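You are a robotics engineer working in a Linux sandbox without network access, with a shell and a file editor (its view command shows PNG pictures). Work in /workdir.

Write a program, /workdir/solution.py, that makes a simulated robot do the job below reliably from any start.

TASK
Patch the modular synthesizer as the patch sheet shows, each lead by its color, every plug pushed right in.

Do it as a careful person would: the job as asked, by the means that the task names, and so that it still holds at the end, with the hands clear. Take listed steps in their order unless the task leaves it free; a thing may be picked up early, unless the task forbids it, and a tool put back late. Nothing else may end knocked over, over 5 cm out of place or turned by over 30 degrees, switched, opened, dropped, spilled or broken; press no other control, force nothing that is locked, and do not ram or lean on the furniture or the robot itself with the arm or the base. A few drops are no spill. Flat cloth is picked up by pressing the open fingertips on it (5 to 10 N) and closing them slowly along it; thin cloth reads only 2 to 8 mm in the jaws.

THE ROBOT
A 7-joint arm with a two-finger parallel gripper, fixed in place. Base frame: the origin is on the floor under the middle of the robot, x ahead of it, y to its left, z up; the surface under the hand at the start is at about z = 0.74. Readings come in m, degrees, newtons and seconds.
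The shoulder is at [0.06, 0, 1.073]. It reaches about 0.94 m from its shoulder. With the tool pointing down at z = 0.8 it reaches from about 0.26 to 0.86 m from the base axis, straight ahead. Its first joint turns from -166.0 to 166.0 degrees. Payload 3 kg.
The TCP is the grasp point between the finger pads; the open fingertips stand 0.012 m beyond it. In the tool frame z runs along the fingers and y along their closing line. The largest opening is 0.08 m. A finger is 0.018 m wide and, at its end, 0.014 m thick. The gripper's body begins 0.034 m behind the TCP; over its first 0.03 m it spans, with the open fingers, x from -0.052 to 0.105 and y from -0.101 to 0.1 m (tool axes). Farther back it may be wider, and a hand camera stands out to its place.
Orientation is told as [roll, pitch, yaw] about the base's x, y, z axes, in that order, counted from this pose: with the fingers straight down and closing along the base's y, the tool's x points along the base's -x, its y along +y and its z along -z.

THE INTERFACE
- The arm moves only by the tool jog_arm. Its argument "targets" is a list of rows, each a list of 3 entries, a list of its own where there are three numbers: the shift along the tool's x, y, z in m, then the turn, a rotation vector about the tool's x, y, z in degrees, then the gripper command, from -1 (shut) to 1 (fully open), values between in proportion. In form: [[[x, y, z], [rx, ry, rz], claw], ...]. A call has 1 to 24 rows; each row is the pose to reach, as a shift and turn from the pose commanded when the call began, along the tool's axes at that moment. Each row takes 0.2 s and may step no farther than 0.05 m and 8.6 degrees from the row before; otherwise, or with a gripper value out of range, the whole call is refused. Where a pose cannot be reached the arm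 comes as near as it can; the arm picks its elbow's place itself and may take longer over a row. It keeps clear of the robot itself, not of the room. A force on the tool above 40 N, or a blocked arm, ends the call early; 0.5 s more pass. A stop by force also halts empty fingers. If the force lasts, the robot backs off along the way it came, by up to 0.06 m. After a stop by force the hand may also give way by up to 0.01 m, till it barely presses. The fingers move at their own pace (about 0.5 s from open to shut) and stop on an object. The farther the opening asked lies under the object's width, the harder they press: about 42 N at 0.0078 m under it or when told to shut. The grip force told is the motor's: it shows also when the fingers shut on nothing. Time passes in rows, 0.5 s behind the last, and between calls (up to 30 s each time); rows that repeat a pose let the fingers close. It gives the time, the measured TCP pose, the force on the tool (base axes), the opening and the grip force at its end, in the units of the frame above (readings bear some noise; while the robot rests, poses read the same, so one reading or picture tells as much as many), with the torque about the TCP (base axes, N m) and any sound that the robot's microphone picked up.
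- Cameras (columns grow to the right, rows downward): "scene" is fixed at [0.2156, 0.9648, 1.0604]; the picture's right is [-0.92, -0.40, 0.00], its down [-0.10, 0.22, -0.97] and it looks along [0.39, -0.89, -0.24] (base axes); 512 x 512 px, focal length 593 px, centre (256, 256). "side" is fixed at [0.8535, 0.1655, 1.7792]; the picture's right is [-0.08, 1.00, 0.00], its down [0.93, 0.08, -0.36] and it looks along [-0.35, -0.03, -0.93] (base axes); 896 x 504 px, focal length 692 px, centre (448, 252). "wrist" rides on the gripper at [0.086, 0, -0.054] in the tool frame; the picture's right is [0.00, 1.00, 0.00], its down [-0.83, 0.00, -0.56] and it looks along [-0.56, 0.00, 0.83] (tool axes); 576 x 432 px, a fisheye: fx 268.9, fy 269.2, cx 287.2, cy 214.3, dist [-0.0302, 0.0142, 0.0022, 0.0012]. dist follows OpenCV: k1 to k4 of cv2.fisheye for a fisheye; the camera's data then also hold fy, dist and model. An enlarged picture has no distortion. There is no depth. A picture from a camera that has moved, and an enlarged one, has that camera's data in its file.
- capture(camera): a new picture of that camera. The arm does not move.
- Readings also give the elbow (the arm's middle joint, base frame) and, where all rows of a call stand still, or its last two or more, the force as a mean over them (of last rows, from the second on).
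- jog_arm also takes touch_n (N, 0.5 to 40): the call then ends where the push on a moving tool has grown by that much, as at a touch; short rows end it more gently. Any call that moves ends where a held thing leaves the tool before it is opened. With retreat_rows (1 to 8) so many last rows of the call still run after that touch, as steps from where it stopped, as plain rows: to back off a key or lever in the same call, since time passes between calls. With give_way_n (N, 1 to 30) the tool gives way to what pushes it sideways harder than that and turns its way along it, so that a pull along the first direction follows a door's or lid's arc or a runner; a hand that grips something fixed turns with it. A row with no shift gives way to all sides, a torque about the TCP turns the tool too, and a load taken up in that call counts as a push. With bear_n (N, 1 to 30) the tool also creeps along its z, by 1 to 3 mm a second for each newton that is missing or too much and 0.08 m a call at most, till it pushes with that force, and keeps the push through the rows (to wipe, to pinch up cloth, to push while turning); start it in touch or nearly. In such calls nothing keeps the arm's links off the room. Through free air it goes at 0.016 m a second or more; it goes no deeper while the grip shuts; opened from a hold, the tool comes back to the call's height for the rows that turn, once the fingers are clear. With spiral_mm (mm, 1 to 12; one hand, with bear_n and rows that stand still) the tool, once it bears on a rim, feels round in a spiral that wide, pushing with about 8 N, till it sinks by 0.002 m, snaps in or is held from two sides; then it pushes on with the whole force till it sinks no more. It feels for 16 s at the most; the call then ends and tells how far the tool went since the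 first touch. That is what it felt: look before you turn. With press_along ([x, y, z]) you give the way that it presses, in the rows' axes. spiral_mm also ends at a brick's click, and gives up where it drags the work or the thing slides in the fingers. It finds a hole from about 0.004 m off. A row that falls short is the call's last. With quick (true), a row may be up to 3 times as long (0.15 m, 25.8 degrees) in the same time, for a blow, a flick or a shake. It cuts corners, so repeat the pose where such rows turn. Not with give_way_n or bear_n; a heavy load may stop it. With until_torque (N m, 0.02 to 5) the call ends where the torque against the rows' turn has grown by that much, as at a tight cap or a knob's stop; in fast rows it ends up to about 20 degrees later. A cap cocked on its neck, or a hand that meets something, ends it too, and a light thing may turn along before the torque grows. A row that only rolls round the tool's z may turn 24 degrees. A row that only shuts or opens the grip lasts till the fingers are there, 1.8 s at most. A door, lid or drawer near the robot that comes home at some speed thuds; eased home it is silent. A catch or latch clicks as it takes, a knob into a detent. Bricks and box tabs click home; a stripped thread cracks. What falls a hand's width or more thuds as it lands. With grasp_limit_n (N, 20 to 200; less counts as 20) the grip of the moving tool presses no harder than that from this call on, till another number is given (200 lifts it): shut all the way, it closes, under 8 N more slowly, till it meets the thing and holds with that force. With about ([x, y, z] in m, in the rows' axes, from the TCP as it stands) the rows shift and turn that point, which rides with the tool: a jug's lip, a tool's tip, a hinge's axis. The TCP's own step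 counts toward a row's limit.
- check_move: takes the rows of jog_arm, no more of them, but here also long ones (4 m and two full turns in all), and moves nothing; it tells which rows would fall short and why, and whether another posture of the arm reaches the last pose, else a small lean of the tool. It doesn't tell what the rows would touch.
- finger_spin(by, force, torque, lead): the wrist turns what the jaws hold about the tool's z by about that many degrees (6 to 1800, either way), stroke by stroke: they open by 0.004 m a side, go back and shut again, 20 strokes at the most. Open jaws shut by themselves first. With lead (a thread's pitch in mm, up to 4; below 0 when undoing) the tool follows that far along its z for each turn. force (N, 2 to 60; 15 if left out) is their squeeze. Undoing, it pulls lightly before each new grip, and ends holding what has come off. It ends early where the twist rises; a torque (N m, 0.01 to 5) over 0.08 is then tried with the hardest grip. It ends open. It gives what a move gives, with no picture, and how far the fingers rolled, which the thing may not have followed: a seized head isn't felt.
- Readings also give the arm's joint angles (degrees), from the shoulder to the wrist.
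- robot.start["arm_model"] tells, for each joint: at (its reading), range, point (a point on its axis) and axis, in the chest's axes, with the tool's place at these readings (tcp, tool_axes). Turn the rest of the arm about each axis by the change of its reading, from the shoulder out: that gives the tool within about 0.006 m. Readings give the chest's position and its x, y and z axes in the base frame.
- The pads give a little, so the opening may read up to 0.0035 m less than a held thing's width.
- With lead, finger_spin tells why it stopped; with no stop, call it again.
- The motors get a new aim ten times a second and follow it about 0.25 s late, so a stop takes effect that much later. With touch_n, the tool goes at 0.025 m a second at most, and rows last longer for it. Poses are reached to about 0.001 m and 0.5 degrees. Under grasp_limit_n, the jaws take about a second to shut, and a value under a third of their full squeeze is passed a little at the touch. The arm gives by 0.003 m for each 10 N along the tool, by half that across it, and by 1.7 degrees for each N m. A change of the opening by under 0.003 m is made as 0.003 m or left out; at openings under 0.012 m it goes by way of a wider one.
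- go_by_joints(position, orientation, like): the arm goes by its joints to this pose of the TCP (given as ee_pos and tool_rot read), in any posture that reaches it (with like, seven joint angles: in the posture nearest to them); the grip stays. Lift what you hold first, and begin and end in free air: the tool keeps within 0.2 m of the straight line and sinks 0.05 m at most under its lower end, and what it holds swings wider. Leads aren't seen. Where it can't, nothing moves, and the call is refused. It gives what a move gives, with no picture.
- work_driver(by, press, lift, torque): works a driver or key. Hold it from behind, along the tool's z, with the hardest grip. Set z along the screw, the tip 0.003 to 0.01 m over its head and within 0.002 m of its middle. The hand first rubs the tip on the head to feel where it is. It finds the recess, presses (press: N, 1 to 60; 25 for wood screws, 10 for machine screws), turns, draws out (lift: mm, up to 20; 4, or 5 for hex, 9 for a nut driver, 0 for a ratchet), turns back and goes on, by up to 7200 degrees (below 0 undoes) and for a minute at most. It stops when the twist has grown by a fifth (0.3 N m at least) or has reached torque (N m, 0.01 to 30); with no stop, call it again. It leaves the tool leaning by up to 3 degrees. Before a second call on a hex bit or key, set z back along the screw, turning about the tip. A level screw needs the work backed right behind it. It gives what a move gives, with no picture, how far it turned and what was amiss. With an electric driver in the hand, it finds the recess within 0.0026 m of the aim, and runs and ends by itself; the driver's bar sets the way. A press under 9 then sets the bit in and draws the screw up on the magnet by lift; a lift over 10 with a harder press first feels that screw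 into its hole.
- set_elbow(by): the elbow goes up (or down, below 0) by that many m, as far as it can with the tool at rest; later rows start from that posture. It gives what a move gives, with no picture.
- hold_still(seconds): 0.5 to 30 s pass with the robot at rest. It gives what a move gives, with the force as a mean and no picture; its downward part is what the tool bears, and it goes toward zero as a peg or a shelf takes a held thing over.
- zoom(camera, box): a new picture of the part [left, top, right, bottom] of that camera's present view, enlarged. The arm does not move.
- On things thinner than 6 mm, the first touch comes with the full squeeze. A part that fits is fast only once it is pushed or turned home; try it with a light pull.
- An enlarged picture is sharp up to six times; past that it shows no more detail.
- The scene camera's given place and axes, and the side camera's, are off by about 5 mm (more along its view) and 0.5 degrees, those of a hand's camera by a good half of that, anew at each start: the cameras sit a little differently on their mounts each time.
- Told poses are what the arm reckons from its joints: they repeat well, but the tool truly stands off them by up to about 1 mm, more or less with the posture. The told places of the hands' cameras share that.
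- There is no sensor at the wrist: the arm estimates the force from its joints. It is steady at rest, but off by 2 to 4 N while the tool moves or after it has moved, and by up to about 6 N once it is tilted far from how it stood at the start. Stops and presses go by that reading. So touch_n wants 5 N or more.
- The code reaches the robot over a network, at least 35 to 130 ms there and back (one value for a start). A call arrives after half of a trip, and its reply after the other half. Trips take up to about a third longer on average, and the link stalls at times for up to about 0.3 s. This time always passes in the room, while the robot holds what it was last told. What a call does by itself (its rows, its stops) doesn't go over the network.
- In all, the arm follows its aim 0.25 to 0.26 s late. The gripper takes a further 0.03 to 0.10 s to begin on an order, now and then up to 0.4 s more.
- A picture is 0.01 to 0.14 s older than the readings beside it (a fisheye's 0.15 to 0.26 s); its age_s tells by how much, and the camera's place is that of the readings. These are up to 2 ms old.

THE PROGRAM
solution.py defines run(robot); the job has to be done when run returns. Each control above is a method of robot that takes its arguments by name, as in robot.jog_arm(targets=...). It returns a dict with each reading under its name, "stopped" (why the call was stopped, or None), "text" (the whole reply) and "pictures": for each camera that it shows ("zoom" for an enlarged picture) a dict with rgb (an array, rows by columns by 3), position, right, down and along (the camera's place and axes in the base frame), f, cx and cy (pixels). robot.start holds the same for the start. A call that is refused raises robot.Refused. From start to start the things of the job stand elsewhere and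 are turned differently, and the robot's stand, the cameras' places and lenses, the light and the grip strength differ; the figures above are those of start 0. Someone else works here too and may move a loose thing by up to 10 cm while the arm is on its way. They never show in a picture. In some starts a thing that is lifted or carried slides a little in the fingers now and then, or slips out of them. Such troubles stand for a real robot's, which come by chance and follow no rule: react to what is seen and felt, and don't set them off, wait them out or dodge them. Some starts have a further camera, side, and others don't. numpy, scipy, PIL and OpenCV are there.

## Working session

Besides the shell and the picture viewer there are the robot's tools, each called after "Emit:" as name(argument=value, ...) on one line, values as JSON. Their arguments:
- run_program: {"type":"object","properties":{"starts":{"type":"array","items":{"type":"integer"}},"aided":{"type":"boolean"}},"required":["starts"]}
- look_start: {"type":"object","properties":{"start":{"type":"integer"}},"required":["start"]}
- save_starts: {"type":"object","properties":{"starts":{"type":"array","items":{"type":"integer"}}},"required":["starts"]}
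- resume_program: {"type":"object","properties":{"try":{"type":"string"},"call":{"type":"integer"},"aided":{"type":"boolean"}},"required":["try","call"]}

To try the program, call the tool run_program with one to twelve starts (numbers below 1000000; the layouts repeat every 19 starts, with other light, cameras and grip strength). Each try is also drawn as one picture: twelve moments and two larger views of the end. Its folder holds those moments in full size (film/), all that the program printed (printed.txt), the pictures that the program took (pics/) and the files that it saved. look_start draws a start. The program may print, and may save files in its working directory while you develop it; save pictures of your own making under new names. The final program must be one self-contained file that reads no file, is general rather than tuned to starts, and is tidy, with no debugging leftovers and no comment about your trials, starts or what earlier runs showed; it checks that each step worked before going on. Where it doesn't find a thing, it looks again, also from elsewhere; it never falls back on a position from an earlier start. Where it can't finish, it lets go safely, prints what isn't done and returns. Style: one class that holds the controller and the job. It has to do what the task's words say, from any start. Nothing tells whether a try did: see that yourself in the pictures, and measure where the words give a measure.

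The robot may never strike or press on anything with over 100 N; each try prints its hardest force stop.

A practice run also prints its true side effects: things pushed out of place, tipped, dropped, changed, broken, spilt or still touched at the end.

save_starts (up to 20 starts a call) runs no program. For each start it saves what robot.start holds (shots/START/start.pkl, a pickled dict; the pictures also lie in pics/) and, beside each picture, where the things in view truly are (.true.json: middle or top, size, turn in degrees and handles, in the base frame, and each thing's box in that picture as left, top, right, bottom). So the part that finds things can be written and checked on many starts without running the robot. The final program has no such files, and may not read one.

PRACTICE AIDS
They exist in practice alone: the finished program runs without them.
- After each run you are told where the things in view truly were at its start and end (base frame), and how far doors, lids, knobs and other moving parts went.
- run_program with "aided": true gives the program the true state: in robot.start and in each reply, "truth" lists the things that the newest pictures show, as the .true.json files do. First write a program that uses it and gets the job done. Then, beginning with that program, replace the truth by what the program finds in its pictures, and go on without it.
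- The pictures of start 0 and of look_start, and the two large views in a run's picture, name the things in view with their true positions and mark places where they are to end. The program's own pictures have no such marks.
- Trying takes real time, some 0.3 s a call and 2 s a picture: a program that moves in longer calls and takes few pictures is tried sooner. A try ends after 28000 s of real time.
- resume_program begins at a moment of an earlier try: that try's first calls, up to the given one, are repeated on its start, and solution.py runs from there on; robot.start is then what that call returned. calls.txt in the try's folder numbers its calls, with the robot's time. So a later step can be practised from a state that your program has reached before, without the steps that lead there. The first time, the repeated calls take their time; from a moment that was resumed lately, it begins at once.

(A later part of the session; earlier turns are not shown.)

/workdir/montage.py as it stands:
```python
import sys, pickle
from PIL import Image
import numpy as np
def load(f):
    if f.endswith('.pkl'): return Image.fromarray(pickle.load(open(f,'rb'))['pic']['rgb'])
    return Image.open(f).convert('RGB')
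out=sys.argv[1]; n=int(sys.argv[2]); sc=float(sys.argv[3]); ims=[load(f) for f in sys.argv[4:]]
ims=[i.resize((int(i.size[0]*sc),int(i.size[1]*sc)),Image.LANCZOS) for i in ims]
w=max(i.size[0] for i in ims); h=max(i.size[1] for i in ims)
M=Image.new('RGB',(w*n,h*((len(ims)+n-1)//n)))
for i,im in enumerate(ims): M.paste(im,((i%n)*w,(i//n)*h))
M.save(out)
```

```bash
cd /workdir; cat src/p0_head.py src/p3_synth.py
```

```text
"""Patches a modular synthesizer as its patch sheet shows.

Lengths are in metres and angles in radians. The panel frame has its origin in the middle of the
front panel, u toward the back of the case, v to its left and h up. A plug's pose is the middle
of its barrel's front face and the unit axis from there to the tail.
"""
import collections
import contextlib
import itertools

import cv2
import numpy as np
from scipy import ndimage
from scipy.optimize import least_squares, minimize
from scipy.spatial.transform import Rotation


class Patcher:
    """The controller and the job."""

    UP = np.array([0.0, 0.0, 1.0])
    TOOL_DOWN = np.diag([-1.0, 1.0, -1.0])
    TABLE_Z = 0.74

    CASE_HALF = np.array([0.074, 0.205])
    CASE_HEIGHT = 0.047
    FRONT_FOOT = (-0.05, 0.17)
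    CHEEK = 0.1975
    MODULE_WIDTH = 0.076
    JACKS = {
        "SEQUENCER PITCH": (0.0, 0.171), "SEQUENCER CLOCK": (-0.04, 0.171),
        "SEQUENCER GATE": (-0.04, 0.133), "OSCILLATOR PITCH": (0.0, 0.095),
        "OSCILLATOR RAMP": (0.0, 0.057), "OSCILLATOR PULSE": (-0.04, 0.057),
        "ENVELOPE GATE": (-0.04, 0.019), "ENVELOPE OUT": (-0.04, -0.019),
        "FILTER IN": (0.0, -0.057), "FILTER CUTOFF": (-0.04, -0.057),
        "FILTER OUT": (0.0, -0.095), "AMPLIFIER IN": (0.0, -0.133),
        "AMPLIFIER LEVEL": (-0.04, -0.133), "AMPLIFIER OUT": (-0.04, -0.171),
    }

    HUES = {"red": 2, "yellow": 46, "green": 129, "blue": 224, "purple": 269}

    DIAGRAM_SCALE = 1.05
    DIAGRAM_HEIGHT = 0.13
    SHEET_LEAN = np.radians(30)
    SHEET_BOX = ((-0.2, -0.215, -0.1), (0.105, 0.215, 0.0))

    # A plug's outline as (distance behind the barrel's front face, radius).
    PROFILE = np.array([(s, 6.0) for s in (1.5, 3, 4.5, 6, 10, 14, 18, 21, 23)]
                       + [(25, 5.55), (26, 5.1), (27, 4.65), (29.5, 3.43), (31.5, 3.21), (33.5, 2.99),
                          (35.5, 2.77)]) / 1000
    BARREL = 0.006
    PIN = 0.014
    TAIL = 0.037
    LEAD = 0.41     # a lead's length without its pins
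    HOLD = 0.017    # how far behind the front face the pads take the barrel
    OVER = 0.065    # how high over a grasp the hand takes its last look
    HANG = 0.345    # how high a plug has to be held for the rest of its lead to hang free
    LEANING = 0.47  # the tilt of a plug that stands on its pin, held up by the arch of its cable
    GAP = 0.023     # the opening with which the fingers pass a plug

    # Points on the hull of the hand and wrist, without the fingers, in the tool frame.
    HAND = np.array(
        [(x, y, z) for x, z in ((-0.02, -0.034), (0.0, -0.034), (0.02, -0.034), (-0.024, -0.06), (0.024, -0.06),
                                (-0.03, -0.09), (0.03, -0.09)) for y in np.linspace(-0.1, 0.1, 26)]
        + [(x, y, z) for x, z in ((-0.052, -0.043), (-0.052, -0.066), (-0.052, -0.09), (0.05, -0.065),
                                  (0.074, -0.062), (0.098, -0.046), (0.111, -0.066))
           for y in (-0.017, 0.0, 0.017)]
        + [(r * np.cos(a), r * np.sin(a), z) for r, z in ((0.044, -0.107), (0.055, -0.15), (0.06, -0.21))
           for a in np.arange(8) * np.pi / 4])
    MAST = np.array([-0.16, 0.17])

    class Trouble(Exception):
        """A step that did not work."""

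    class Snag(Trouble):
        """A lead that is held fast."""

    def __init__(self, robot):
        self.robot = robot
        self.state = robot.start
        self.opening = robot.start["opening"]
        self.lens = dict(robot.start["pictures"]["wrist"], screws=np.zeros((7, 6)))
        self.errors = np.zeros(13)  # of the wrist camera's place and axes, in its own axes, and of the joint angles
        self.calibrated = False
        self.white = np.ones(3)     # the colour of grey things in the wrist camera
        self.case = None            # x, y, z and heading of the panel frame
        self.sheet = None           # origin and axes of the diagram on the sheet
        self.edge = None            # outward normal and offset of the table's front edge
        self.seated = {}            # jack name -> colour of the plug in it
        self.firm = set()           # the jacks whose plugs have snapped in or borne the hardest push
        self.sure = set()           # the jacks whose plugs have also been seen to be right in
        self.case_home = None       # the panel frame before a lead was got out from under the case
        self.last_seen = {}         # colour -> where its loose plugs lay
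        self.overview = None        # the last wide picture of loose plugs
        self.pulls = collections.Counter()      # colour -> tries to get its lead from under the case
        self.shifts = collections.Counter()     # colour -> how often its second plug was laid anew
        self.snags = collections.Counter()      # colour -> how often its lead did not come along
        self.barred = collections.deque(maxlen=4)   # postures that the arm could not get to
        self.snaps = 0              # how many snaps have been heard
        self.trail = []             # the poses and postures through which the held plug has come

        model = robot.start["arm_model"]
        chest = np.array(robot.start["chest axes"]).T
        origin = np.array(robot.start["chest position"])
        self.joint_zero = np.radians(model["at"])
        self.joint_range = np.radians(model["range"])
        self.joint_points = np.array(model["point"]) @ chest.T + origin
        self.joint_axes = self.unit(np.array(model["axis"]) @ chest.T)
        self.tool_zero = (chest @ model["tcp"] + origin, chest @ np.array(model["tool_axes"]).T)
        self.random = np.random.default_rng(0)
        self.seeds = self.random.uniform(*self.joint_range.T, (200, 7))
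        self.seeds[:, 1:3] = self.seeds[:, 1:3] * 0.5 + (0.5, 0)

    # ------------------------------------------------------------------ geometry

    @staticmethod
    def unit(vectors):
        return vectors / np.maximum(np.linalg.norm(vectors, axis=-1, keepdims=True), 1e-12)

    @staticmethod
    def level(heading):
        """The level unit vector with that heading."""
        return np.array([np.cos(heading), np.sin(heading), 0.0])

    @classmethod
    def attitude(cls, heading, pitch=0.0, roll=0.0):
        """Tool axes; a positive pitch leans the wrist toward the heading, away from the camera."""
        return Rotation.from_euler("xyz", [roll, pitch, heading]).as_matrix() @ cls.TOOL_DOWN

    @staticmethod
    def between(first, last, step, turn):
        """Evenly spaced poses after the first one, up to the last."""
        shift = last[0] - first[0]
        spin = Rotation.from_matrix(first[1].T @ last[1]).as_rotvec()
        count = int(np.ceil(max(np.linalg.norm(shift) / step, np.linalg.norm(spin) / turn, 1e-6)))
        return [(first[0] + shift * k / count, first[1] @ Rotation.from_rotvec(spin * k / count).as_matrix())
                for k in range(1, count + 1)]

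    def panel_axes(self, case=None):
        heading = (self.case if case is None else case)[3]
        return np.array([self.level(heading), self.level(heading + np.pi / 2), self.UP])

    def from_panel(self, u, v, h=0.0, case=None):
        case = self.case if case is None else case
        return case[:3] + np.stack(np.broadcast_arrays(u, v, h), -1) @ self.panel_axes(case)

    def to_panel(self, points):
        return (points - self.case[:3]) @ self.panel_axes().T

    @staticmethod
    def box_distance(points, low, high):
        outside = np.maximum(np.subtract(low, points), np.subtract(points, high))
        return np.linalg.norm(np.maximum(outside, 0), axis=-1) + np.minimum(outside.max(-1), 0)

    def case_distance(self, points):
        """Level distance of points from the case."""
        return self.box_distance(self.to_panel(points)[..., :2], -self.CASE_HALF, self.CASE_HALF)

    def clearance(self, points, loops=False):
        """Distance of points from the case, its knobs, the seated plugs and the sheet.

        With loops, the room that the patched leads take up counts too.
        """
        if self.case is None:
            return points[..., 2] - (self.TABLE_Z + 0.2)
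        local = self.to_panel(points)
        boxes = [((*-self.CASE_HALF, -1), (*self.CASE_HALF, 0.003)), ((0.025, -0.19, -1), (0.045, 0.19, 0.014))]
        for u, v in map(self.JACKS.get, self.seated):
            boxes.append(((u, v - 0.01, -1), (0.15, v + 0.01, 0.08)) if loops else
                         ((u - 0.005, v - 0.005, -1), (u + 0.005, v + 0.005, 0.04)))
        gaps = [self.box_distance(local, *box) for box in boxes]
        if self.sheet is None:
            gaps.append(self.box_distance(local, (0.15, -0.4, -1), (1, 0.4, 0.25)))
        else:
            gaps.append(self.box_distance((points - self.sheet[0]) @ self.sheet[1].T, *self.SHEET_BOX))
        return np.min(gaps, axis=0)

    def hand_clearance(self, position, axes, loops=False):
        """Least distance of the hand from the things; the fingertips alone may be at a top."""
        fingers = [(x, side * (self.GAP / 2 + width), z) for x in (-0.009, 0.009) for side in (-1, 1)
                   for width, z in ((0.0, 0.012), (0.014, 0.012), (0.019, -0.015))]
        points = np.asarray(position)[..., None, :] + np.r_[self.HAND, fingers] @ np.swapaxes(axes, -1, -2)
        points[..., len(self.HAND):, 2] += 0.005
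        over_table = points[..., 2].min(-1) - self.TABLE_Z
        return np.minimum(self.clearance(points, loops).min(-1), over_table)

    # ------------------------------------------------------------------ the synthesizer

    def stripes(self, u, v):
        """The panel's pattern of light and dark modules, and where it holds."""
        light = ((np.abs(u) < 0.064) & (np.abs(v) < 0.19) & (np.round(v / self.MODULE_WIDTH) % 2 == 0)
                 & (np.hypot(u - 0.037, v % (self.MODULE_WIDTH / 2) - 0.019) > 0.011))
        return light.astype(np.float32), (np.abs(u) < 0.07) & (np.abs(v) < 0.204)

    def guess_case(self, picture):
        """The panel frame that best fits the pattern of modules in a wide picture."""
        cell = 0.007
        x, y = np.meshgrid(np.arange(-0.6, 1.2, cell), np.arange(-1.1, 1.1, cell), indexing="ij")
        points = np.stack([x, y, np.full_like(x, self.TABLE_Z + self.CASE_HEIGHT)], -1)
        seen = self.in_view(picture, points)
        shade = np.log(self.brightness(self.rectify(picture, points)) + 8)
        shade = cv2.GaussianBlur(np.where(seen, shade - np.median(shade[seen]), 0).astype(np.float32), (0, 0), 0.7)
        dx, dy = np.mgrid[-31:32, -31:32] * cell
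        bearing, radius = np.arctan2(y, x), np.hypot(x, y)
        best = (-1, None)
        for heading in np.radians(np.arange(-180, 180, 5)):
            c, s = np.cos(heading), np.sin(heading)
            light, inside = self.stripes(dx * c + dy * s, dy * c - dx * s)
            pattern = np.where(inside, light - light[inside].mean(), 0).astype(np.float32)
            window, count = inside.astype(np.float32), inside.sum()
            spread = cv2.filter2D(shade * shade, -1, window) - cv2.filter2D(shade, -1, window) ** 2 / count
            score = cv2.filter2D(shade, -1, pattern / np.linalg.norm(pattern)) / np.sqrt(spread + 0.05 * count)
            score *= (np.cos(bearing - heading) > 0.1) & (radius > 0.3) & (radius < 1.0)
            at = np.unravel_index(score.argmax(), score.shape)
            if score[at] > best[0]:
                best = (score[at], np.r_[points[at], heading])
        return best

    def sight_jacks(self, picture, reach, among=None):
        """The free jacks that a picture shows near their expected places, with their (u, v) in it."""
        cell, half = 0.0003, 24
        radius = np.hypot(*np.mgrid[-half:half + 1, -half:half + 1]) * cell
        span = half + int(reach / cell)
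        du, dv = np.mgrid[-span:span + 1, -span:span + 1] * cell
        found = {}
        for name in among or [name for name in self.JACKS if name not in self.seated]:
            u, v = self.JACKS[name]
            if not self.in_view(picture, self.from_panel(u, v), 20):
                continue
            ground = 135 if round(v / self.MODULE_WIDTH) % 2 == 0 else 30
            pattern = np.select([radius < 0.0024, radius < 0.0053], [25, 85], ground).astype(np.float32)
            patch = self.brightness(self.rectify(picture, self.from_panel(u + du, v + dv)))
            score = cv2.matchTemplate(patch, cv2.GaussianBlur(pattern, (0, 0), 1.5), cv2.TM_CCOEFF_NORMED)
            i, j = np.unravel_index(score.argmax(), score.shape)
            if score[i, j] > 0.72 and 0 < min(i, j) and max(i, j) < len(score) - 1:
                peaks = [(a - c) / (2 * (a - 2 * b + c)) for a, b, c in (score[i - 1:i + 2, j], score[i, j - 1:j + 2])]
                found[name] = (u, v) + (np.array([i, j]) + peaks + half - span) * cell
        return found

    def fit_panel(self, views):
        """Fits the panel frame, and the robot's errors until they are known, to sighted jacks; tells how many agree."""
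        views = [(picture, np.array([self.JACKS[name] for name in found]),
                  self.project(picture, self.from_panel(*np.transpose(list(found.values())))))
                 for picture, found in views if found]
        if sum(len(spots) for _, spots, _ in views) < 3:
            return 0
        first = np.r_[self.case, self.errors * self.calibrated]
        spread = np.array([0.05, 0.05, 0.0, 0.2] + [0.004] * 6 + [0.0007] * 7)
        free = 4 if self.calibrated else len(spread)

        def unpack(change):
            return np.split(first + np.r_[change, np.zeros(len(spread) - free)] * spread, [4])

        def misses(change):
            case, errors = unpack(change)
            gaps = []
            for picture, spots, pixels in views:
                jacks = self.from_panel(*spots.T, case=case)
                size = np.linalg.norm(jacks - picture["position"], axis=1, keepdims=True) / picture["f"]
                gaps.append((self.project(picture, jacks, errors) - pixels) * size)
            return np.concatenate(gaps)

        change = np.zeros(free)
        for scale in (30, 10, 2):
            change = least_squares(lambda c: np.r_[misses(c).ravel() / 0.0003, c], change,
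                                   loss="cauchy", f_scale=scale).x
        agree = int((np.linalg.norm(misses(change), axis=1) < 0.002).sum())
        if agree >= 3:
            self.case, self.errors = unpack(change)
        return agree

    def confirm_case(self, picture):
        """Refines the panel frame on the jacks in a picture; tells whether enough of them agree."""
        before = self.case
        for reach in (0.016, 0.004):
            agree = self.fit_panel([(picture, self.sight_jacks(picture, reach))])
        free = [spot for name, spot in self.JACKS.items() if name not in self.seated]
        if agree < max(3, 0.4 * self.in_view(picture, self.from_panel(*np.transpose(free)), 20).sum()):
            self.case = before
            return False
        return True

    def find_case(self):
        """Finds the synthesizer, looking round the table until its jacks confirm it."""
        bearing = np.arctan2(*self.pose[0][1::-1])
        for turn in (None, 0.0, -0.6, 0.6, -1.2, 1.2):
            if turn is not None:
                self.case = None
                self.look_at(0.62 * self.level(bearing + turn) + self.TABLE_Z * self.UP, 0.55, bearing + turn, 0)
            picture = self.capture()
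            score, guess = self.guess_case(picture)
            if score < 0.35:
                continue
            self.case = guess
            self.look_at(self.from_panel(0, 0), 0.33, guess[3], 0.1)
            picture = self.capture()
            self.case = self.guess_case(picture)[1]
            if self.confirm_case(picture):
                return
        raise self.Trouble("the synthesizer was not found")

    def check_case(self):
        """Makes sure that the synthesizer stands where it did, or finds it again."""
        self.set_opening(0.08)
        self.look_at(self.from_panel(0, 0), 0.3, self.case[3], 0.15)
        picture = self.capture()
        errors = [np.linalg.norm(spot - self.JACKS[name]) for name, spot in self.sight_jacks(picture, 0.004).items()]
        if sum(error < 0.0015 for error in errors) < max(2, 0.6 * len(errors)) and not self.confirm_case(picture):
            self.find_case()

    def calibrate(self):
        """Measures the robot's errors and the panel frame from several sides."""
        self.calibrated = False
        close, wide = [], []
        for v, distance, turn, pitch in ((0.0, 0.30, 0.0, 0.3), (0.08, 0.22, 0.7, 0.2),
                                         (-0.08, 0.22, -0.7, 0.2), (0.0, 0.3, 0.0, -0.25)):
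            self.look_at(self.from_panel(-0.03, v), distance, self.case[3] + turn, pitch)
            wide.append(self.capture())
            close += [self.zoom(self.from_panel(-0.02, side + np.array([-0.1, 0.1]))) for side in (-0.09, 0.09)]
        for reach in (0.013, 0.006):
            views = [(picture, self.sight_jacks(picture, reach)) for picture in close]
            agree = self.fit_panel(views)
        if agree < max(24, 0.85 * sum(len(found) for _, found in views)) or sum(bool(found) for _, found in views) < 7:
            raise self.Trouble("the camera could not be calibrated on the jacks")
        self.calibrated = True
        self.study_table(wide)

    def study_table(self, pictures):
        """Takes the white balance from the table top and finds its front edge."""
        cell = 0.002
        u, v = np.meshgrid(np.arange(-0.55, -0.085, cell), np.arange(-0.4, 0.4, cell), indexing="ij")
        points = self.from_panel(u, v, -self.CASE_HEIGHT)
        tops = [self.rectify(picture, points) for picture in pictures]
        self.white = np.median(np.array(tops)[:, (u > -0.15) & (np.abs(v) < 0.2)], axis=(0, 1))
        self.white /= self.white.mean()
        steps = []
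        for picture, top in zip(pictures, tops):
            step = np.abs(ndimage.gaussian_filter(np.log(self.brightness(top) + 8), (1, 3), order=(1, 0)))
            steps.append(np.where(self.in_view(picture, points, 3), np.minimum(step, 0.02), np.nan))
        steps = np.sort(steps, axis=0)
        step = np.where(np.isnan(steps[1]), 0, steps[0])    # only lines at table height agree between views
        slopes, offsets = np.arange(-0.7, 0.7, 0.01), np.arange(-0.45, -0.14, cell)
        rows = (offsets[:, None, None] + slopes[:, None] * v[0, ::4] - u[0, 0]) / cell
        columns = np.broadcast_to(np.arange(0, v.shape[1], 4), rows.shape)
        score = ndimage.map_coordinates(step, [rows, columns], order=1).mean(-1)
        i, j = np.unravel_index(score.argmax(), score.shape)
        normal = self.unit(np.array([-1, slopes[j], 0])) @ self.panel_axes()
        self.edge = (normal, normal @ self.from_panel(offsets[i], 0))

    def from_edge(self, points):
        """How far points lie inside the table's front edge."""
        return self.edge[1] - points @ self.edge[0]

    # ------------------------------------------------------------------ the patch sheet

    def sheet_frame(self, u, v, h, turn):
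        back, left = self.level(self.case[3] + turn), self.level(self.case[3] + turn + np.pi / 2)
        up = back * np.sin(self.SHEET_LEAN) + self.UP * np.cos(self.SHEET_LEAN)
        return self.from_panel(u, v, h), np.array([up, left, np.cross(up, left)])

    def sheet_view(self, picture, frame, grid):
        """The colours at a grid of panel places (u, v) in the diagram."""
        return self.rectify(picture, frame[0] + self.DIAGRAM_SCALE * np.stack(grid, -1) @ frame[1][:2])

    def find_sheet(self, picture):
        """The frame of the diagram: the one in which it shows the panel's two dark modules."""
        def pattern(u, v):
            dark = (np.abs(u) < 0.064) & (np.abs(np.abs(v) - self.MODULE_WIDTH) < self.MODULE_WIDTH / 2)
            dots = np.min([np.hypot(u - a, v - b) for a, b in self.JACKS.values()], axis=0) < 0.006
            return cv2.GaussianBlur(np.where(dots, 0.5, 1 - dark).astype(np.float32), (0, 0), 0.7)

        def match(place, grid, model):
            seen = self.brightness(self.sheet_view(picture, self.sheet_frame(*place), grid))
            return cv2.matchTemplate(seen, model, cv2.TM_CCOEFF_NORMED)

        cell, tries = 0.004, []
        model, wide = pattern(*np.mgrid[-19:20, -40:41] * cell), np.mgrid[-25:26, -105:106] * cell
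        for u in np.arange(0.15, 0.45, 0.03):
            for turn in np.arange(-0.6, 0.61, 0.15):
                _, score, _, (j, i) = cv2.minMaxLoc(match((u, 0, self.DIAGRAM_HEIGHT, turn), wide, model))
                origin, axes = self.sheet_frame(u, 0, self.DIAGRAM_HEIGHT, turn)
                middle = origin + self.DIAGRAM_SCALE * cell * np.array([i - 6, j - 65]) @ axes[:2]
                tries.append((score, *self.to_panel(middle), turn))
        grid = np.mgrid[-38:36, -92:93] * cell / 2
        model, simplex = pattern(*grid), np.r_[np.zeros((1, 4)), np.diag([0.01, 0.005, 0.005, 0.08])]
        fits = [minimize(lambda place: -float(match(place, grid, model)[0, 0]), first, method="Nelder-Mead",
                         options={"initial_simplex": first + simplex, "xatol": 3e-4})
                for _, *first in sorted(tries)[-3:]]
        best = min(fits, key=lambda fit: fit.fun)
        return self.sheet_frame(*best.x) if best.fun < -0.7 else None

    def read_diagram(self, picture, frame):
        """For each colour, the jacks that carry a dot of it."""
        du, dv = np.mgrid[-14:15, -14:15] * 0.001
        patch = {}
        for name, (u, v) in self.JACKS.items():
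            seen = self.sheet_view(picture, frame, (u + du, v + dv))
            for colour in self.HUES:
                if ndimage.distance_transform_edt(self.tint(seen, colour)[1])[7:-7, 7:-7].max() > 4.2:
                    patch.setdefault(colour, []).append(name)
        return patch

    def read_sheet(self):
        """The patch as {colour: two jacks}, once two looks at the sheet agree on it."""
        readings = []
        for v, distance, pitch in ((0.03, 0.52, -0.45), (None, 0.42, -0.4), (-0.15, 0.55, -0.4),
                                   (0.2, 0.55, -0.4), (None, 0.5, -0.2), (None, 0.6, -0.3)):
            known = v is None and self.sheet is not None
            middle = self.sheet[0] if known else self.from_panel(0.26, v or 0, self.DIAGRAM_HEIGHT)
            try:
                self.look_at(middle - 0.04 * self.UP, distance, self.case[3], pitch)
            except self.Trouble:
                continue
            picture = self.zoom(middle + np.outer((-1, 1), self.panel_axes()[1]) * (0.24 if known else 0.36))
            frame = self.find_sheet(picture)
            if frame is None:
                continue
            self.sheet = frame
            patch = self.read_diagram(picture, frame)
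            if patch and all(len(jacks) == 2 for jacks in patch.values()):
                if patch in readings:
                    return patch
                readings.append(patch)
        raise self.Trouble("the patch sheet could not be read")
```

```bash
cd /workdir && grep -v '^   \[' runs/040_start65/log.txt | cut -c1-170 | head -14; ls runs/040_start65/pics | head -30; echo; grep -v '^   \[' runs/040_start68/log.txt | grep -v '^plan_\|^fit_either' | cut -c1-190 | head -70
```

```text
fit_panel (14, [14], [0.3798, 0.4797, 0.787, 0.8398], [-0.0, -1.0, 2.0, -0.1, -1.2, -0.7, 0.0, 0.0, 0.0, 0.0, -0.0, -0.0, 0.0]) 
fit_panel (14, [14], [0.3797, 0.4796, 0.787, 0.8398], [-0.0, -1.1, 2.0, -0.0, -1.2, -0.7, -0.0, 0.0, 0.0, 0.0, -0.0, -0.0, 0.0]) 
find_case [0.3797, 0.4796, 0.787, 0.8398] 
fit_panel (54, [7, 7, 7, 6, 6, 7, 7, 7], [0.3778, 0.4788, 0.787, 0.8418], [-0.2, -2.1, 1.9, 2.5, -0.2, -1.8, 0.0, -0.4, 0.3, -0.4, -0.2, -0.0, -0.0]) 
fit_panel (54, [7, 7, 7, 6, 6, 7, 7, 7], [0.3778, 0.4788, 0.787, 0.8418], [-0.2, -2.1, 1.9, 2.5, -0.2, -1.7, 0.0, -0.4, 0.3, -0.4, -0.2, -0.0, -0.0]) 
read_sheet 4 
fit_either_way (3, '[-164, 251, -41] hd25 tl-0', 1.0, '') 
fit_either_way (3, '[-180, 285, -41] hd25 tl-0', 1.0, '') 
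find_plugs ('blue', ['[-164, 251, -41] hd25 tl-0 cr0.00 ', '[-180, 285, -41] hd25 tl-0 cr0.00 ']) 
caught_at None 
plan_insertion ('[-180, 285, -41] hd25 tl-0', 'FILTER OUT', True) 
reach_down (True, 0.023) 
take ('blue', [0, 45, 25], '[-180, 285, -41] hd25 tl0', '') 
sight_hole ('FILTER OUT', [0.1, 0.4, 0.0]) 
000_scene.json
000_scene.png
000_side.json
000_side.png
000_wrist.json
000_wrist.png
001_wrist.json
001_wrist.png
004_wrist.json
004_wrist.png
008_wrist.json
008_wrist.png
009_zoom.json
009_zoom.png
010_zoom.json
010_zoom.png
013_wrist.json
013_wrist.png
014_zoom.json
014_zoom.png
015_zoom.json
015_zoom.png
019_wrist.json
019_wrist.png
020_zoom.json
020_zoom.png
021_zoom.json
021_zoom.png
026_wrist.json
026_wrist.png

fit_panel (14, [14], [0.4799, 0.5495, 0.787, 0.6453], [-0.0, 0.6, -1.2, -0.2, 4.0, 1.8, -0.0, -0.1, 0.0, -0.1, 0.1, -0.0, -0.0]) 
fit_panel (14, [14], [0.48, 0.5495, 0.787, 0.6453], [-0.0, 0.6, -1.2, -0.2, 4.0, 1.8, 0.0, -0.1, 0.0, -0.1, 0.1, -0.0, -0.0]) 
find_case [0.48, 0.5495, 0.787, 0.6453] 
fit_panel (54, [7, 7, 7, 6, 6, 7, 7, 7], [0.4786, 0.546, 0.787, 0.6468], [-3.4, -1.4, -2.5, 3.6, 5.7, 0.8, 0.0, -0.2, 0.1, -0.0, 0.1, 0.2, -0.1]) 
fit_panel (54, [7, 7, 7, 6, 6, 7, 7, 7], [0.4786, 0.546, 0.787, 0.6468], [-3.4, -1.4, -2.5, 3.6, 5.7, 0.8, 0.0, -0.2, 0.1, -0.0, 0.1, 0.2, -0.1]) 
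read_sheet 5 
find_plugs ('blue', ['[-171, 141, -40] hd1 tl0 cr0.00 ', '[-171, 179, -40] hd1 tl0 cr0.00 ']) 
caught_at ([-0.076, 0.162, -0.041], [0.139, 0.184], 0.17) 
move_case [1.0, 0.0724] 
begin_lead ========== 
fit_panel (0, [0], [0.4786, 0.546, 0.787, 0.6468], [-3.4, -1.4, -2.5, 3.6, 5.7, 0.8, 0.0, -0.2, 0.1, -0.0, 0.1, 0.2, -0.1]) 
fit_panel (0, [0], [0.4786, 0.546, 0.787, 0.6468], [-3.4, -1.4, -2.5, 3.6, 5.7, 0.8, 0.0, -0.2, 0.1, -0.0, 0.1, 0.2, -0.1]) 
fit_panel (11, [14], [0.5291, 0.4964, 0.787, 0.72], [-3.4, -1.4, -2.5, 3.6, 5.7, 0.8, 0.0, -0.2, 0.1, -0.0, 0.1, 0.2, -0.1]) 
fit_panel (11, [13], [0.5291, 0.4964, 0.787, 0.7203], [-3.4, -1.4, -2.5, 3.6, 5.7, 0.8, 0.0, -0.2, 0.1, -0.0, 0.1, 0.2, -0.1]) 
find_case [0.5291, 0.4964, 0.787, 0.7203] 
find_plugs ('blue', ['[-163, 262, -41] hd-4 tl1 cr0.00 ', '[-165, 224, -40] hd-4 tl0 cr0.00 ']) 
caught_at None 
reach_down (True, 0.023) 
take ('blue', [0, 0, -4], '[-165, 224, -41] hd-4 tl0', '') 
begin_lead ========== 
find_plugs ('blue', ['[-205, -70, -40] hd30 tl1 cr0.00 ', '[-212, 154, -42] hd-48 tl1 cr0.00 ']) 
caught_at None 
reach_down (True, 0.023) 
take ('blue', [0, -1, 30], '[-205, -69, -41] hd30 tl0', '') 
begin_lead ========== 
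find_plugs ('blue', ['[-198, -177, -40] hd1 tl1 cr0.00 ', '[-192, -49, -41] hd-25 tl1 cr0.00 ']) 
caught_at ([-0.076, -0.127, -0.041], [-0.161, -0.097], 0.107) 
move_case [-1.0, 0.06, 0.0] 
begin_lead ========== 
fit_panel (0, [2], [0.5291, 0.4964, 0.787, 0.7203], [-3.4, -1.4, -2.5, 3.6, 5.7, 0.8, 0.0, -0.2, 0.1, -0.0, 0.1, 0.2, -0.1]) 
fit_panel (0, [0], [0.5291, 0.4964, 0.787, 0.7203], [-3.4, -1.4, -2.5, 3.6, 5.7, 0.8, 0.0, -0.2, 0.1, -0.0, 0.1, 0.2, -0.1]) 
fit_panel (14, [14], [0.4985, 0.5405, 0.787, 0.6608], [-3.4, -1.4, -2.5, 3.6, 5.7, 0.8, 0.0, -0.2, 0.1, -0.0, 0.1, 0.2, -0.1]) 
fit_panel (14, [14], [0.4985, 0.5405, 0.787, 0.6608], [-3.4, -1.4, -2.5, 3.6, 5.7, 0.8, 0.0, -0.2, 0.1, -0.0, 0.1, 0.2, -0.1]) 
find_case [0.4985, 0.5405, 0.787, 0.6608] 
find_plugs ('blue', ['[-192, -114, -41] hd-22 tl1 cr0.00 ', '[-190, -242, -40] hd5 tl1 cr0.00 ']) 
caught_at ([-0.059, -0.185, -0.041], [-0.212, -0.154], 0.085) 
reach_down (True, 0.023) 
take ('blue', [0, -1, -22], '[-192, -114, -41] hd-22 tl0', '') 
begin_lead TROUBLE the lead did not come along
fit_panel (8, [10], [0.492, 0.525, 0.787, 0.6128], [-3.4, -1.4, -2.5, 3.6, 5.7, 0.8, 0.0, -0.2, 0.1, -0.0, 0.1, 0.2, -0.1]) 
fit_panel (14, [14], [0.4919, 0.525, 0.787, 0.612], [-3.4, -1.4, -2.5, 3.6, 5.7, 0.8, 0.0, -0.2, 0.1, -0.0, 0.1, 0.2, -0.1]) 
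find_plugs ('blue', ['[-171, -117, -38] hd-49 tl11 cr0.00 ', '[-162, -243, -40] hd4 tl1 cr0.00 ']) 
caught_at ([-0.046, -0.197, -0.041], [-0.213, -0.17], 0.095) 
move_case [-1.0, 0.0405] 
begin_lead ========== 
find_plugs ('blue', ['[-171, -118, -38] hd-48 tl11 cr0.00 ', '[-166, -245, -40] hd3 tl1 cr0.00 ']) 
caught_at ([-0.054, -0.197, -0.041], [-0.213, -0.168], 0.105) 
move_case TROUBLE the fingers did not get the cheek of the case
begin_lead TROUBLE the fingers did not get the cheek of the case
caught_at ([-0.076, -0.171, -0.041], [-0.173, -0.168], 0.131) 
stir TROUBLE no way was found to take its cable
find_plugs ('blue', ['[-165, -246, -41] hd3 tl0 cr0.00 ', '[-171, -118, -38] hd-48 tl11 cr0.00 ']) 
caught_at ([-0.053, -0.198, -0.041], [-0.212, -0.168], 0.105) 
move_case TROUBLE the fingers did not get the cheek of the case
begin_lead TROUBLE the fingers did not get the cheek of the case
find_plugs ('blue', ['[-165, -246, -41] hd3 tl0 cr0.00 ', '[-171, -118, -38] hd-48 tl11 cr0.00 ']) 
caught_at ([-0.053, -0.198, -0.041], [-0.213, -0.168], 0.106) 
move_case TROUBLE the fingers did not get the cheek of the case
begin_lead TROUBLE the fingers did not get the cheek of the case
caught_at ([-0.076, -0.171, -0.041], [-0.174, -0.168], 0.132) 
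stir TROUBLE no way was found to take its cable
move_case TROUBLE the fingers did not get the cheek of the case
put_case_back TROUBLE the fingers did not get the cheek of the case
find_plugs ('yellow', ['[-10, -244, -41] hd-2 tl0 cr0.05 ', '[-3, -276, -40] hd1 tl1 cr0.04 ']) 
caught_at None 
move_case TROUBLE the fingers did not get the cheek of the case
put_case_back TROUBLE the fingers did not get the cheek of the case
begin_lead TROUBLE the fingers did not get the cheek of the case
GAVE UP
END 550.7 cpu 31.286306991
```

```bash
cd /workdir && cat src/p2_cam.py; grep -n "read_sheet" -B14 runs/040_start65/log.txt | cut -c1-120 | grep -n "zoom"; ls runs/040_start65/pics | grep png | sed -n 14,24p
```

```text
    # ------------------------------------------------------------------ pictures

    def camera_frame(self, picture, errors=None):
        """The wrist camera's place and axes for a picture, corrected for the errors of its mount and the joints."""
        errors = self.errors if errors is None else errors
        axes = np.array([picture["right"], picture["down"], picture["along"]]).T
        place, axes = picture["position"] + axes @ errors[:3], axes @ Rotation.from_rotvec(errors[3:6]).as_matrix()
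        return self.corrected(place, axes, errors[6:] @ picture["screws"])

    def project(self, picture, points, errors=None):
        place, axes = self.camera_frame(picture, errors)
        x, y, z = np.moveaxis((points - place) @ axes, -1, 0)
        if picture.get("model") == "fisheye":
            radius = np.maximum(np.hypot(x, y), 1e-9)
            angle = np.minimum(np.arctan2(radius, z), 1.6)
            scale = angle * np.polyval([*picture["dist"][::-1], 1], angle ** 2) / radius
        else:
            scale = 1 / np.maximum(z, 1e-3)
        return np.stack([picture["cx"] + picture["f"] * x * scale,
                         picture["cy"] + picture.get("fy", picture["f"]) * y * scale], -1)

    def in_view(self, picture, points, border=0):
        """Which points lie inside a picture and short of the gripper's body."""
        place, axes = self.camera_frame(picture)
        ray = self.unit((points - place) @ axes)
        pixels = self.project(picture, points)
        size = np.array(picture["rgb"].shape[1::-1])
        return (((pixels >= border) & (pixels < size - 1 - border)).all(-1)
                & (ray[..., 2] > 0.5) & (ray[..., 1] < 0.55 * ray[..., 2]))

    def rectify(self, picture, points):
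        """The colours that a picture shows at a grid of points."""
        pixels = self.project(picture, points).astype(np.float32)
        return cv2.remap(picture["rgb"], pixels[..., 0], pixels[..., 1], cv2.INTER_LINEAR,
                         borderMode=cv2.BORDER_REPLICATE)

    @staticmethod
    def brightness(rgb):
        return cv2.cvtColor(rgb, cv2.COLOR_RGB2GRAY).astype(np.float32)

    def tint(self, rgb, colour, least=0.22):
        """How strongly each pixel has a lead's colour, and which pixels clearly have it."""
        balanced = cv2.GaussianBlur((rgb / self.white).astype(np.float32), (0, 0), 0.8)
        red, green, blue = np.moveaxis(balanced, -1, 0)
        chroma = (red - (green + blue) / 2 + 0.866j * (green - blue)) * np.exp(-1j * np.radians(self.HUES[colour]))
        clear = (np.abs(np.angle(chroma)) < 0.22) & (chroma.real > least * balanced.max(-1) + 4)
        return chroma.real.astype(np.float32), clear

    def colour_mask(self, rgb, colour, blur=4, least=0.22):
        """The pixels of that colour, cut off where it has faded to half, without the glow round them."""
        strength, clear = self.tint(rgb, colour, least)
        clear &= strength > 0.22 * ndimage.maximum_filter(strength * clear, 30 * blur + 1)
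        nearby = ndimage.maximum_filter(strength * clear, 2 * blur + 1)
        mask = ndimage.binary_dilation(clear) & (strength > 0.5 * nearby)
        return mask | ndimage.binary_erosion(clear, iterations=blur)

    def settle(self):
        self.state = self.robot.hold_still(seconds=0.6)

    def capture(self):
        return dict(self.robot.capture(camera="wrist")["pictures"]["wrist"], screws=self.screws(self.joints))

    def zoom(self, points):
        """An enlarged wrist picture of those points."""
        position, axes = self.pose
        told = self.robot.start
        start = Rotation.from_euler("xyz", told["tool_rot"], degrees=True).as_matrix() @ self.TOOL_DOWN
        pixels = self.project(self.lens, (points - position) @ axes @ start.T + told["ee_pos"])
        size = np.array(self.lens["rgb"].shape[1::-1])
        half = np.clip(np.ptp(pixels, axis=0).max() / 2, 48, 200)
        middle = np.clip((pixels.min(0) + pixels.max(0)) / 2, half, size - half)
        box = np.r_[middle - half, middle + half].round().astype(int)
        picture = self.robot.zoom(camera="wrist", box=box.tolist())["pictures"]["zoom"]
        return dict(picture, screws=self.screws(self.joints))

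    def look_at(self, target, distance, heading, pitch):
        """Aims the wrist camera at a point, as nearly from that side as the arm can."""
        for turn, lean, farther in ((0, 0, 0), (0, -0.25, 0), (0, 0.25, 0), (0.4, 0, 0), (-0.4, 0, 0),
                                    (0, -0.25, 0.08), (0, 0.25, 0.08), (0, -0.5, 0.08), (0, 0.5, 0.08)):
            axes = self.attitude(heading + turn, pitch + lean)
            camera = np.array([0.086, 0, -0.054]) + (distance + farther) * np.array([-0.56, 0, 0.83])
            pose = (target - axes @ camera, axes)
            course, room = self.plan([pose]) if self.hand_clearance(*pose, loops=True) > 0.04 else (None, 0)
            if room > 0.08:
                with contextlib.suppress(self.Trouble):
                    self.travel(pose, course[0])
                    return self.settle()
        raise self.Trouble("no place to look from")

2:17-   [18] zoom
3:18-   [19] zoom
7:22-   [24] zoom
8:23-   [25] zoom
12:27-   [28] zoom
14:29-   [31] zoom
021_zoom.png
026_wrist.png
027_zoom.png
028_zoom.png
031_zoom.png
035_zoom.png
039_wrist.png
042_wrist.png
047_wrist.png
051_wrist.png
052_zoom.png
```

```bash
cd /workdir && python montage.py /tmp/m.png 2 1.0 runs/040_start65/pics/031_zoom.png runs/040_start65/pics/035_zoom.png; python -c "
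from PIL import Image; print(Image.open('/tmp/m.png').size)"
```

```text
(1152, 576)
```

View /tmp/m.png

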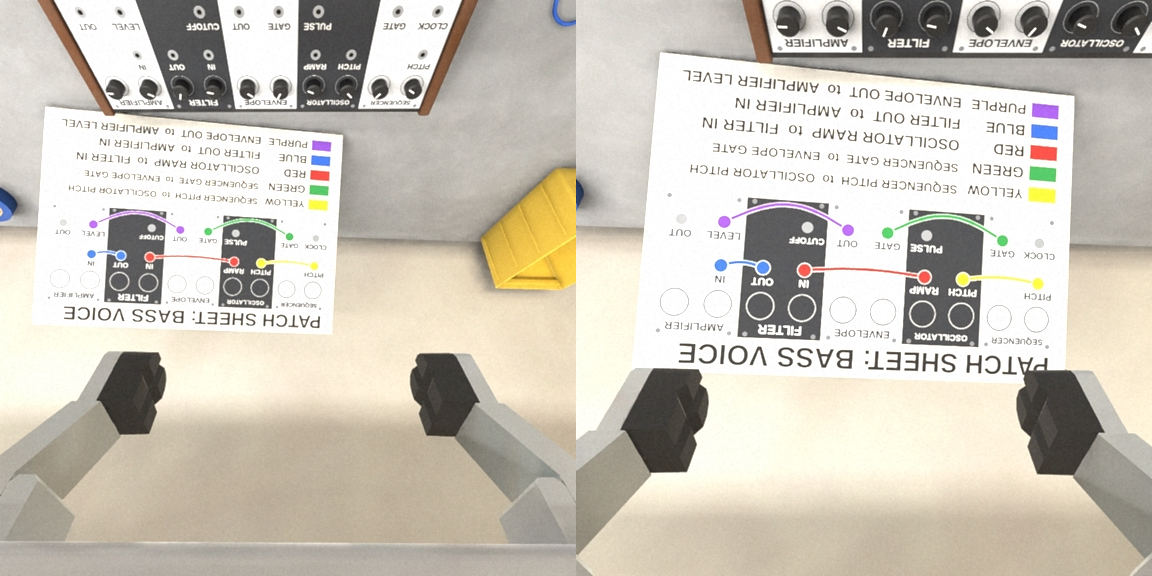

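```bash
cd /workdir && cat > t40.py <<'E'
import numpy as np, cv2, glob, sys
from PIL import Image
def hue(rgb):
    r,g,b=np.moveaxis(rgb.astype(float),-1,0)
    return r-(g+b)/2+0.866j*(g-b)
im=np.array(Image.open('runs/040_start65/pics/035_zoom.png').convert('RGB'))
for n,(x,y) in dict(yellow=(1038-576,284),yellow2=(963-576,280),green=(1002-576,241),red=(924-576,277),blue=(762-576,268),purple=(848-576,230)).items():
    p=im[y-1:y+2,x-1:x+2].reshape(-1,3).mean(0); print(n,p.round(),np.degrees(np.angle(hue(p))).round(1)%360)
E
python t40.py; ls runs/040_start65/pics | grep png | sed -n 20,30p | tr '\n' ' '; python montage.py /tmp/m.png 2 1.0 runs/040_start65/pics/039_wrist.png runs/040_start65/pics/042_wrist.png
```

```text
yellow [255. 255.  66.] 59.9
yellow2 [254. 253.  65.] 59.8
green [ 91. 210. 109.] 128.2
red [255.  90.  78.] 3.3
blue [ 91. 150. 254.] 219.1
purple [197. 116. 254.] 275.9
039_wrist.png 042_wrist.png 047_wrist.png 051_wrist.png 052_zoom.png 053_zoom.png 056_zoom.png 061_zoom.png 066_zoom.png 071_zoom.png 077_zoom.png 
```

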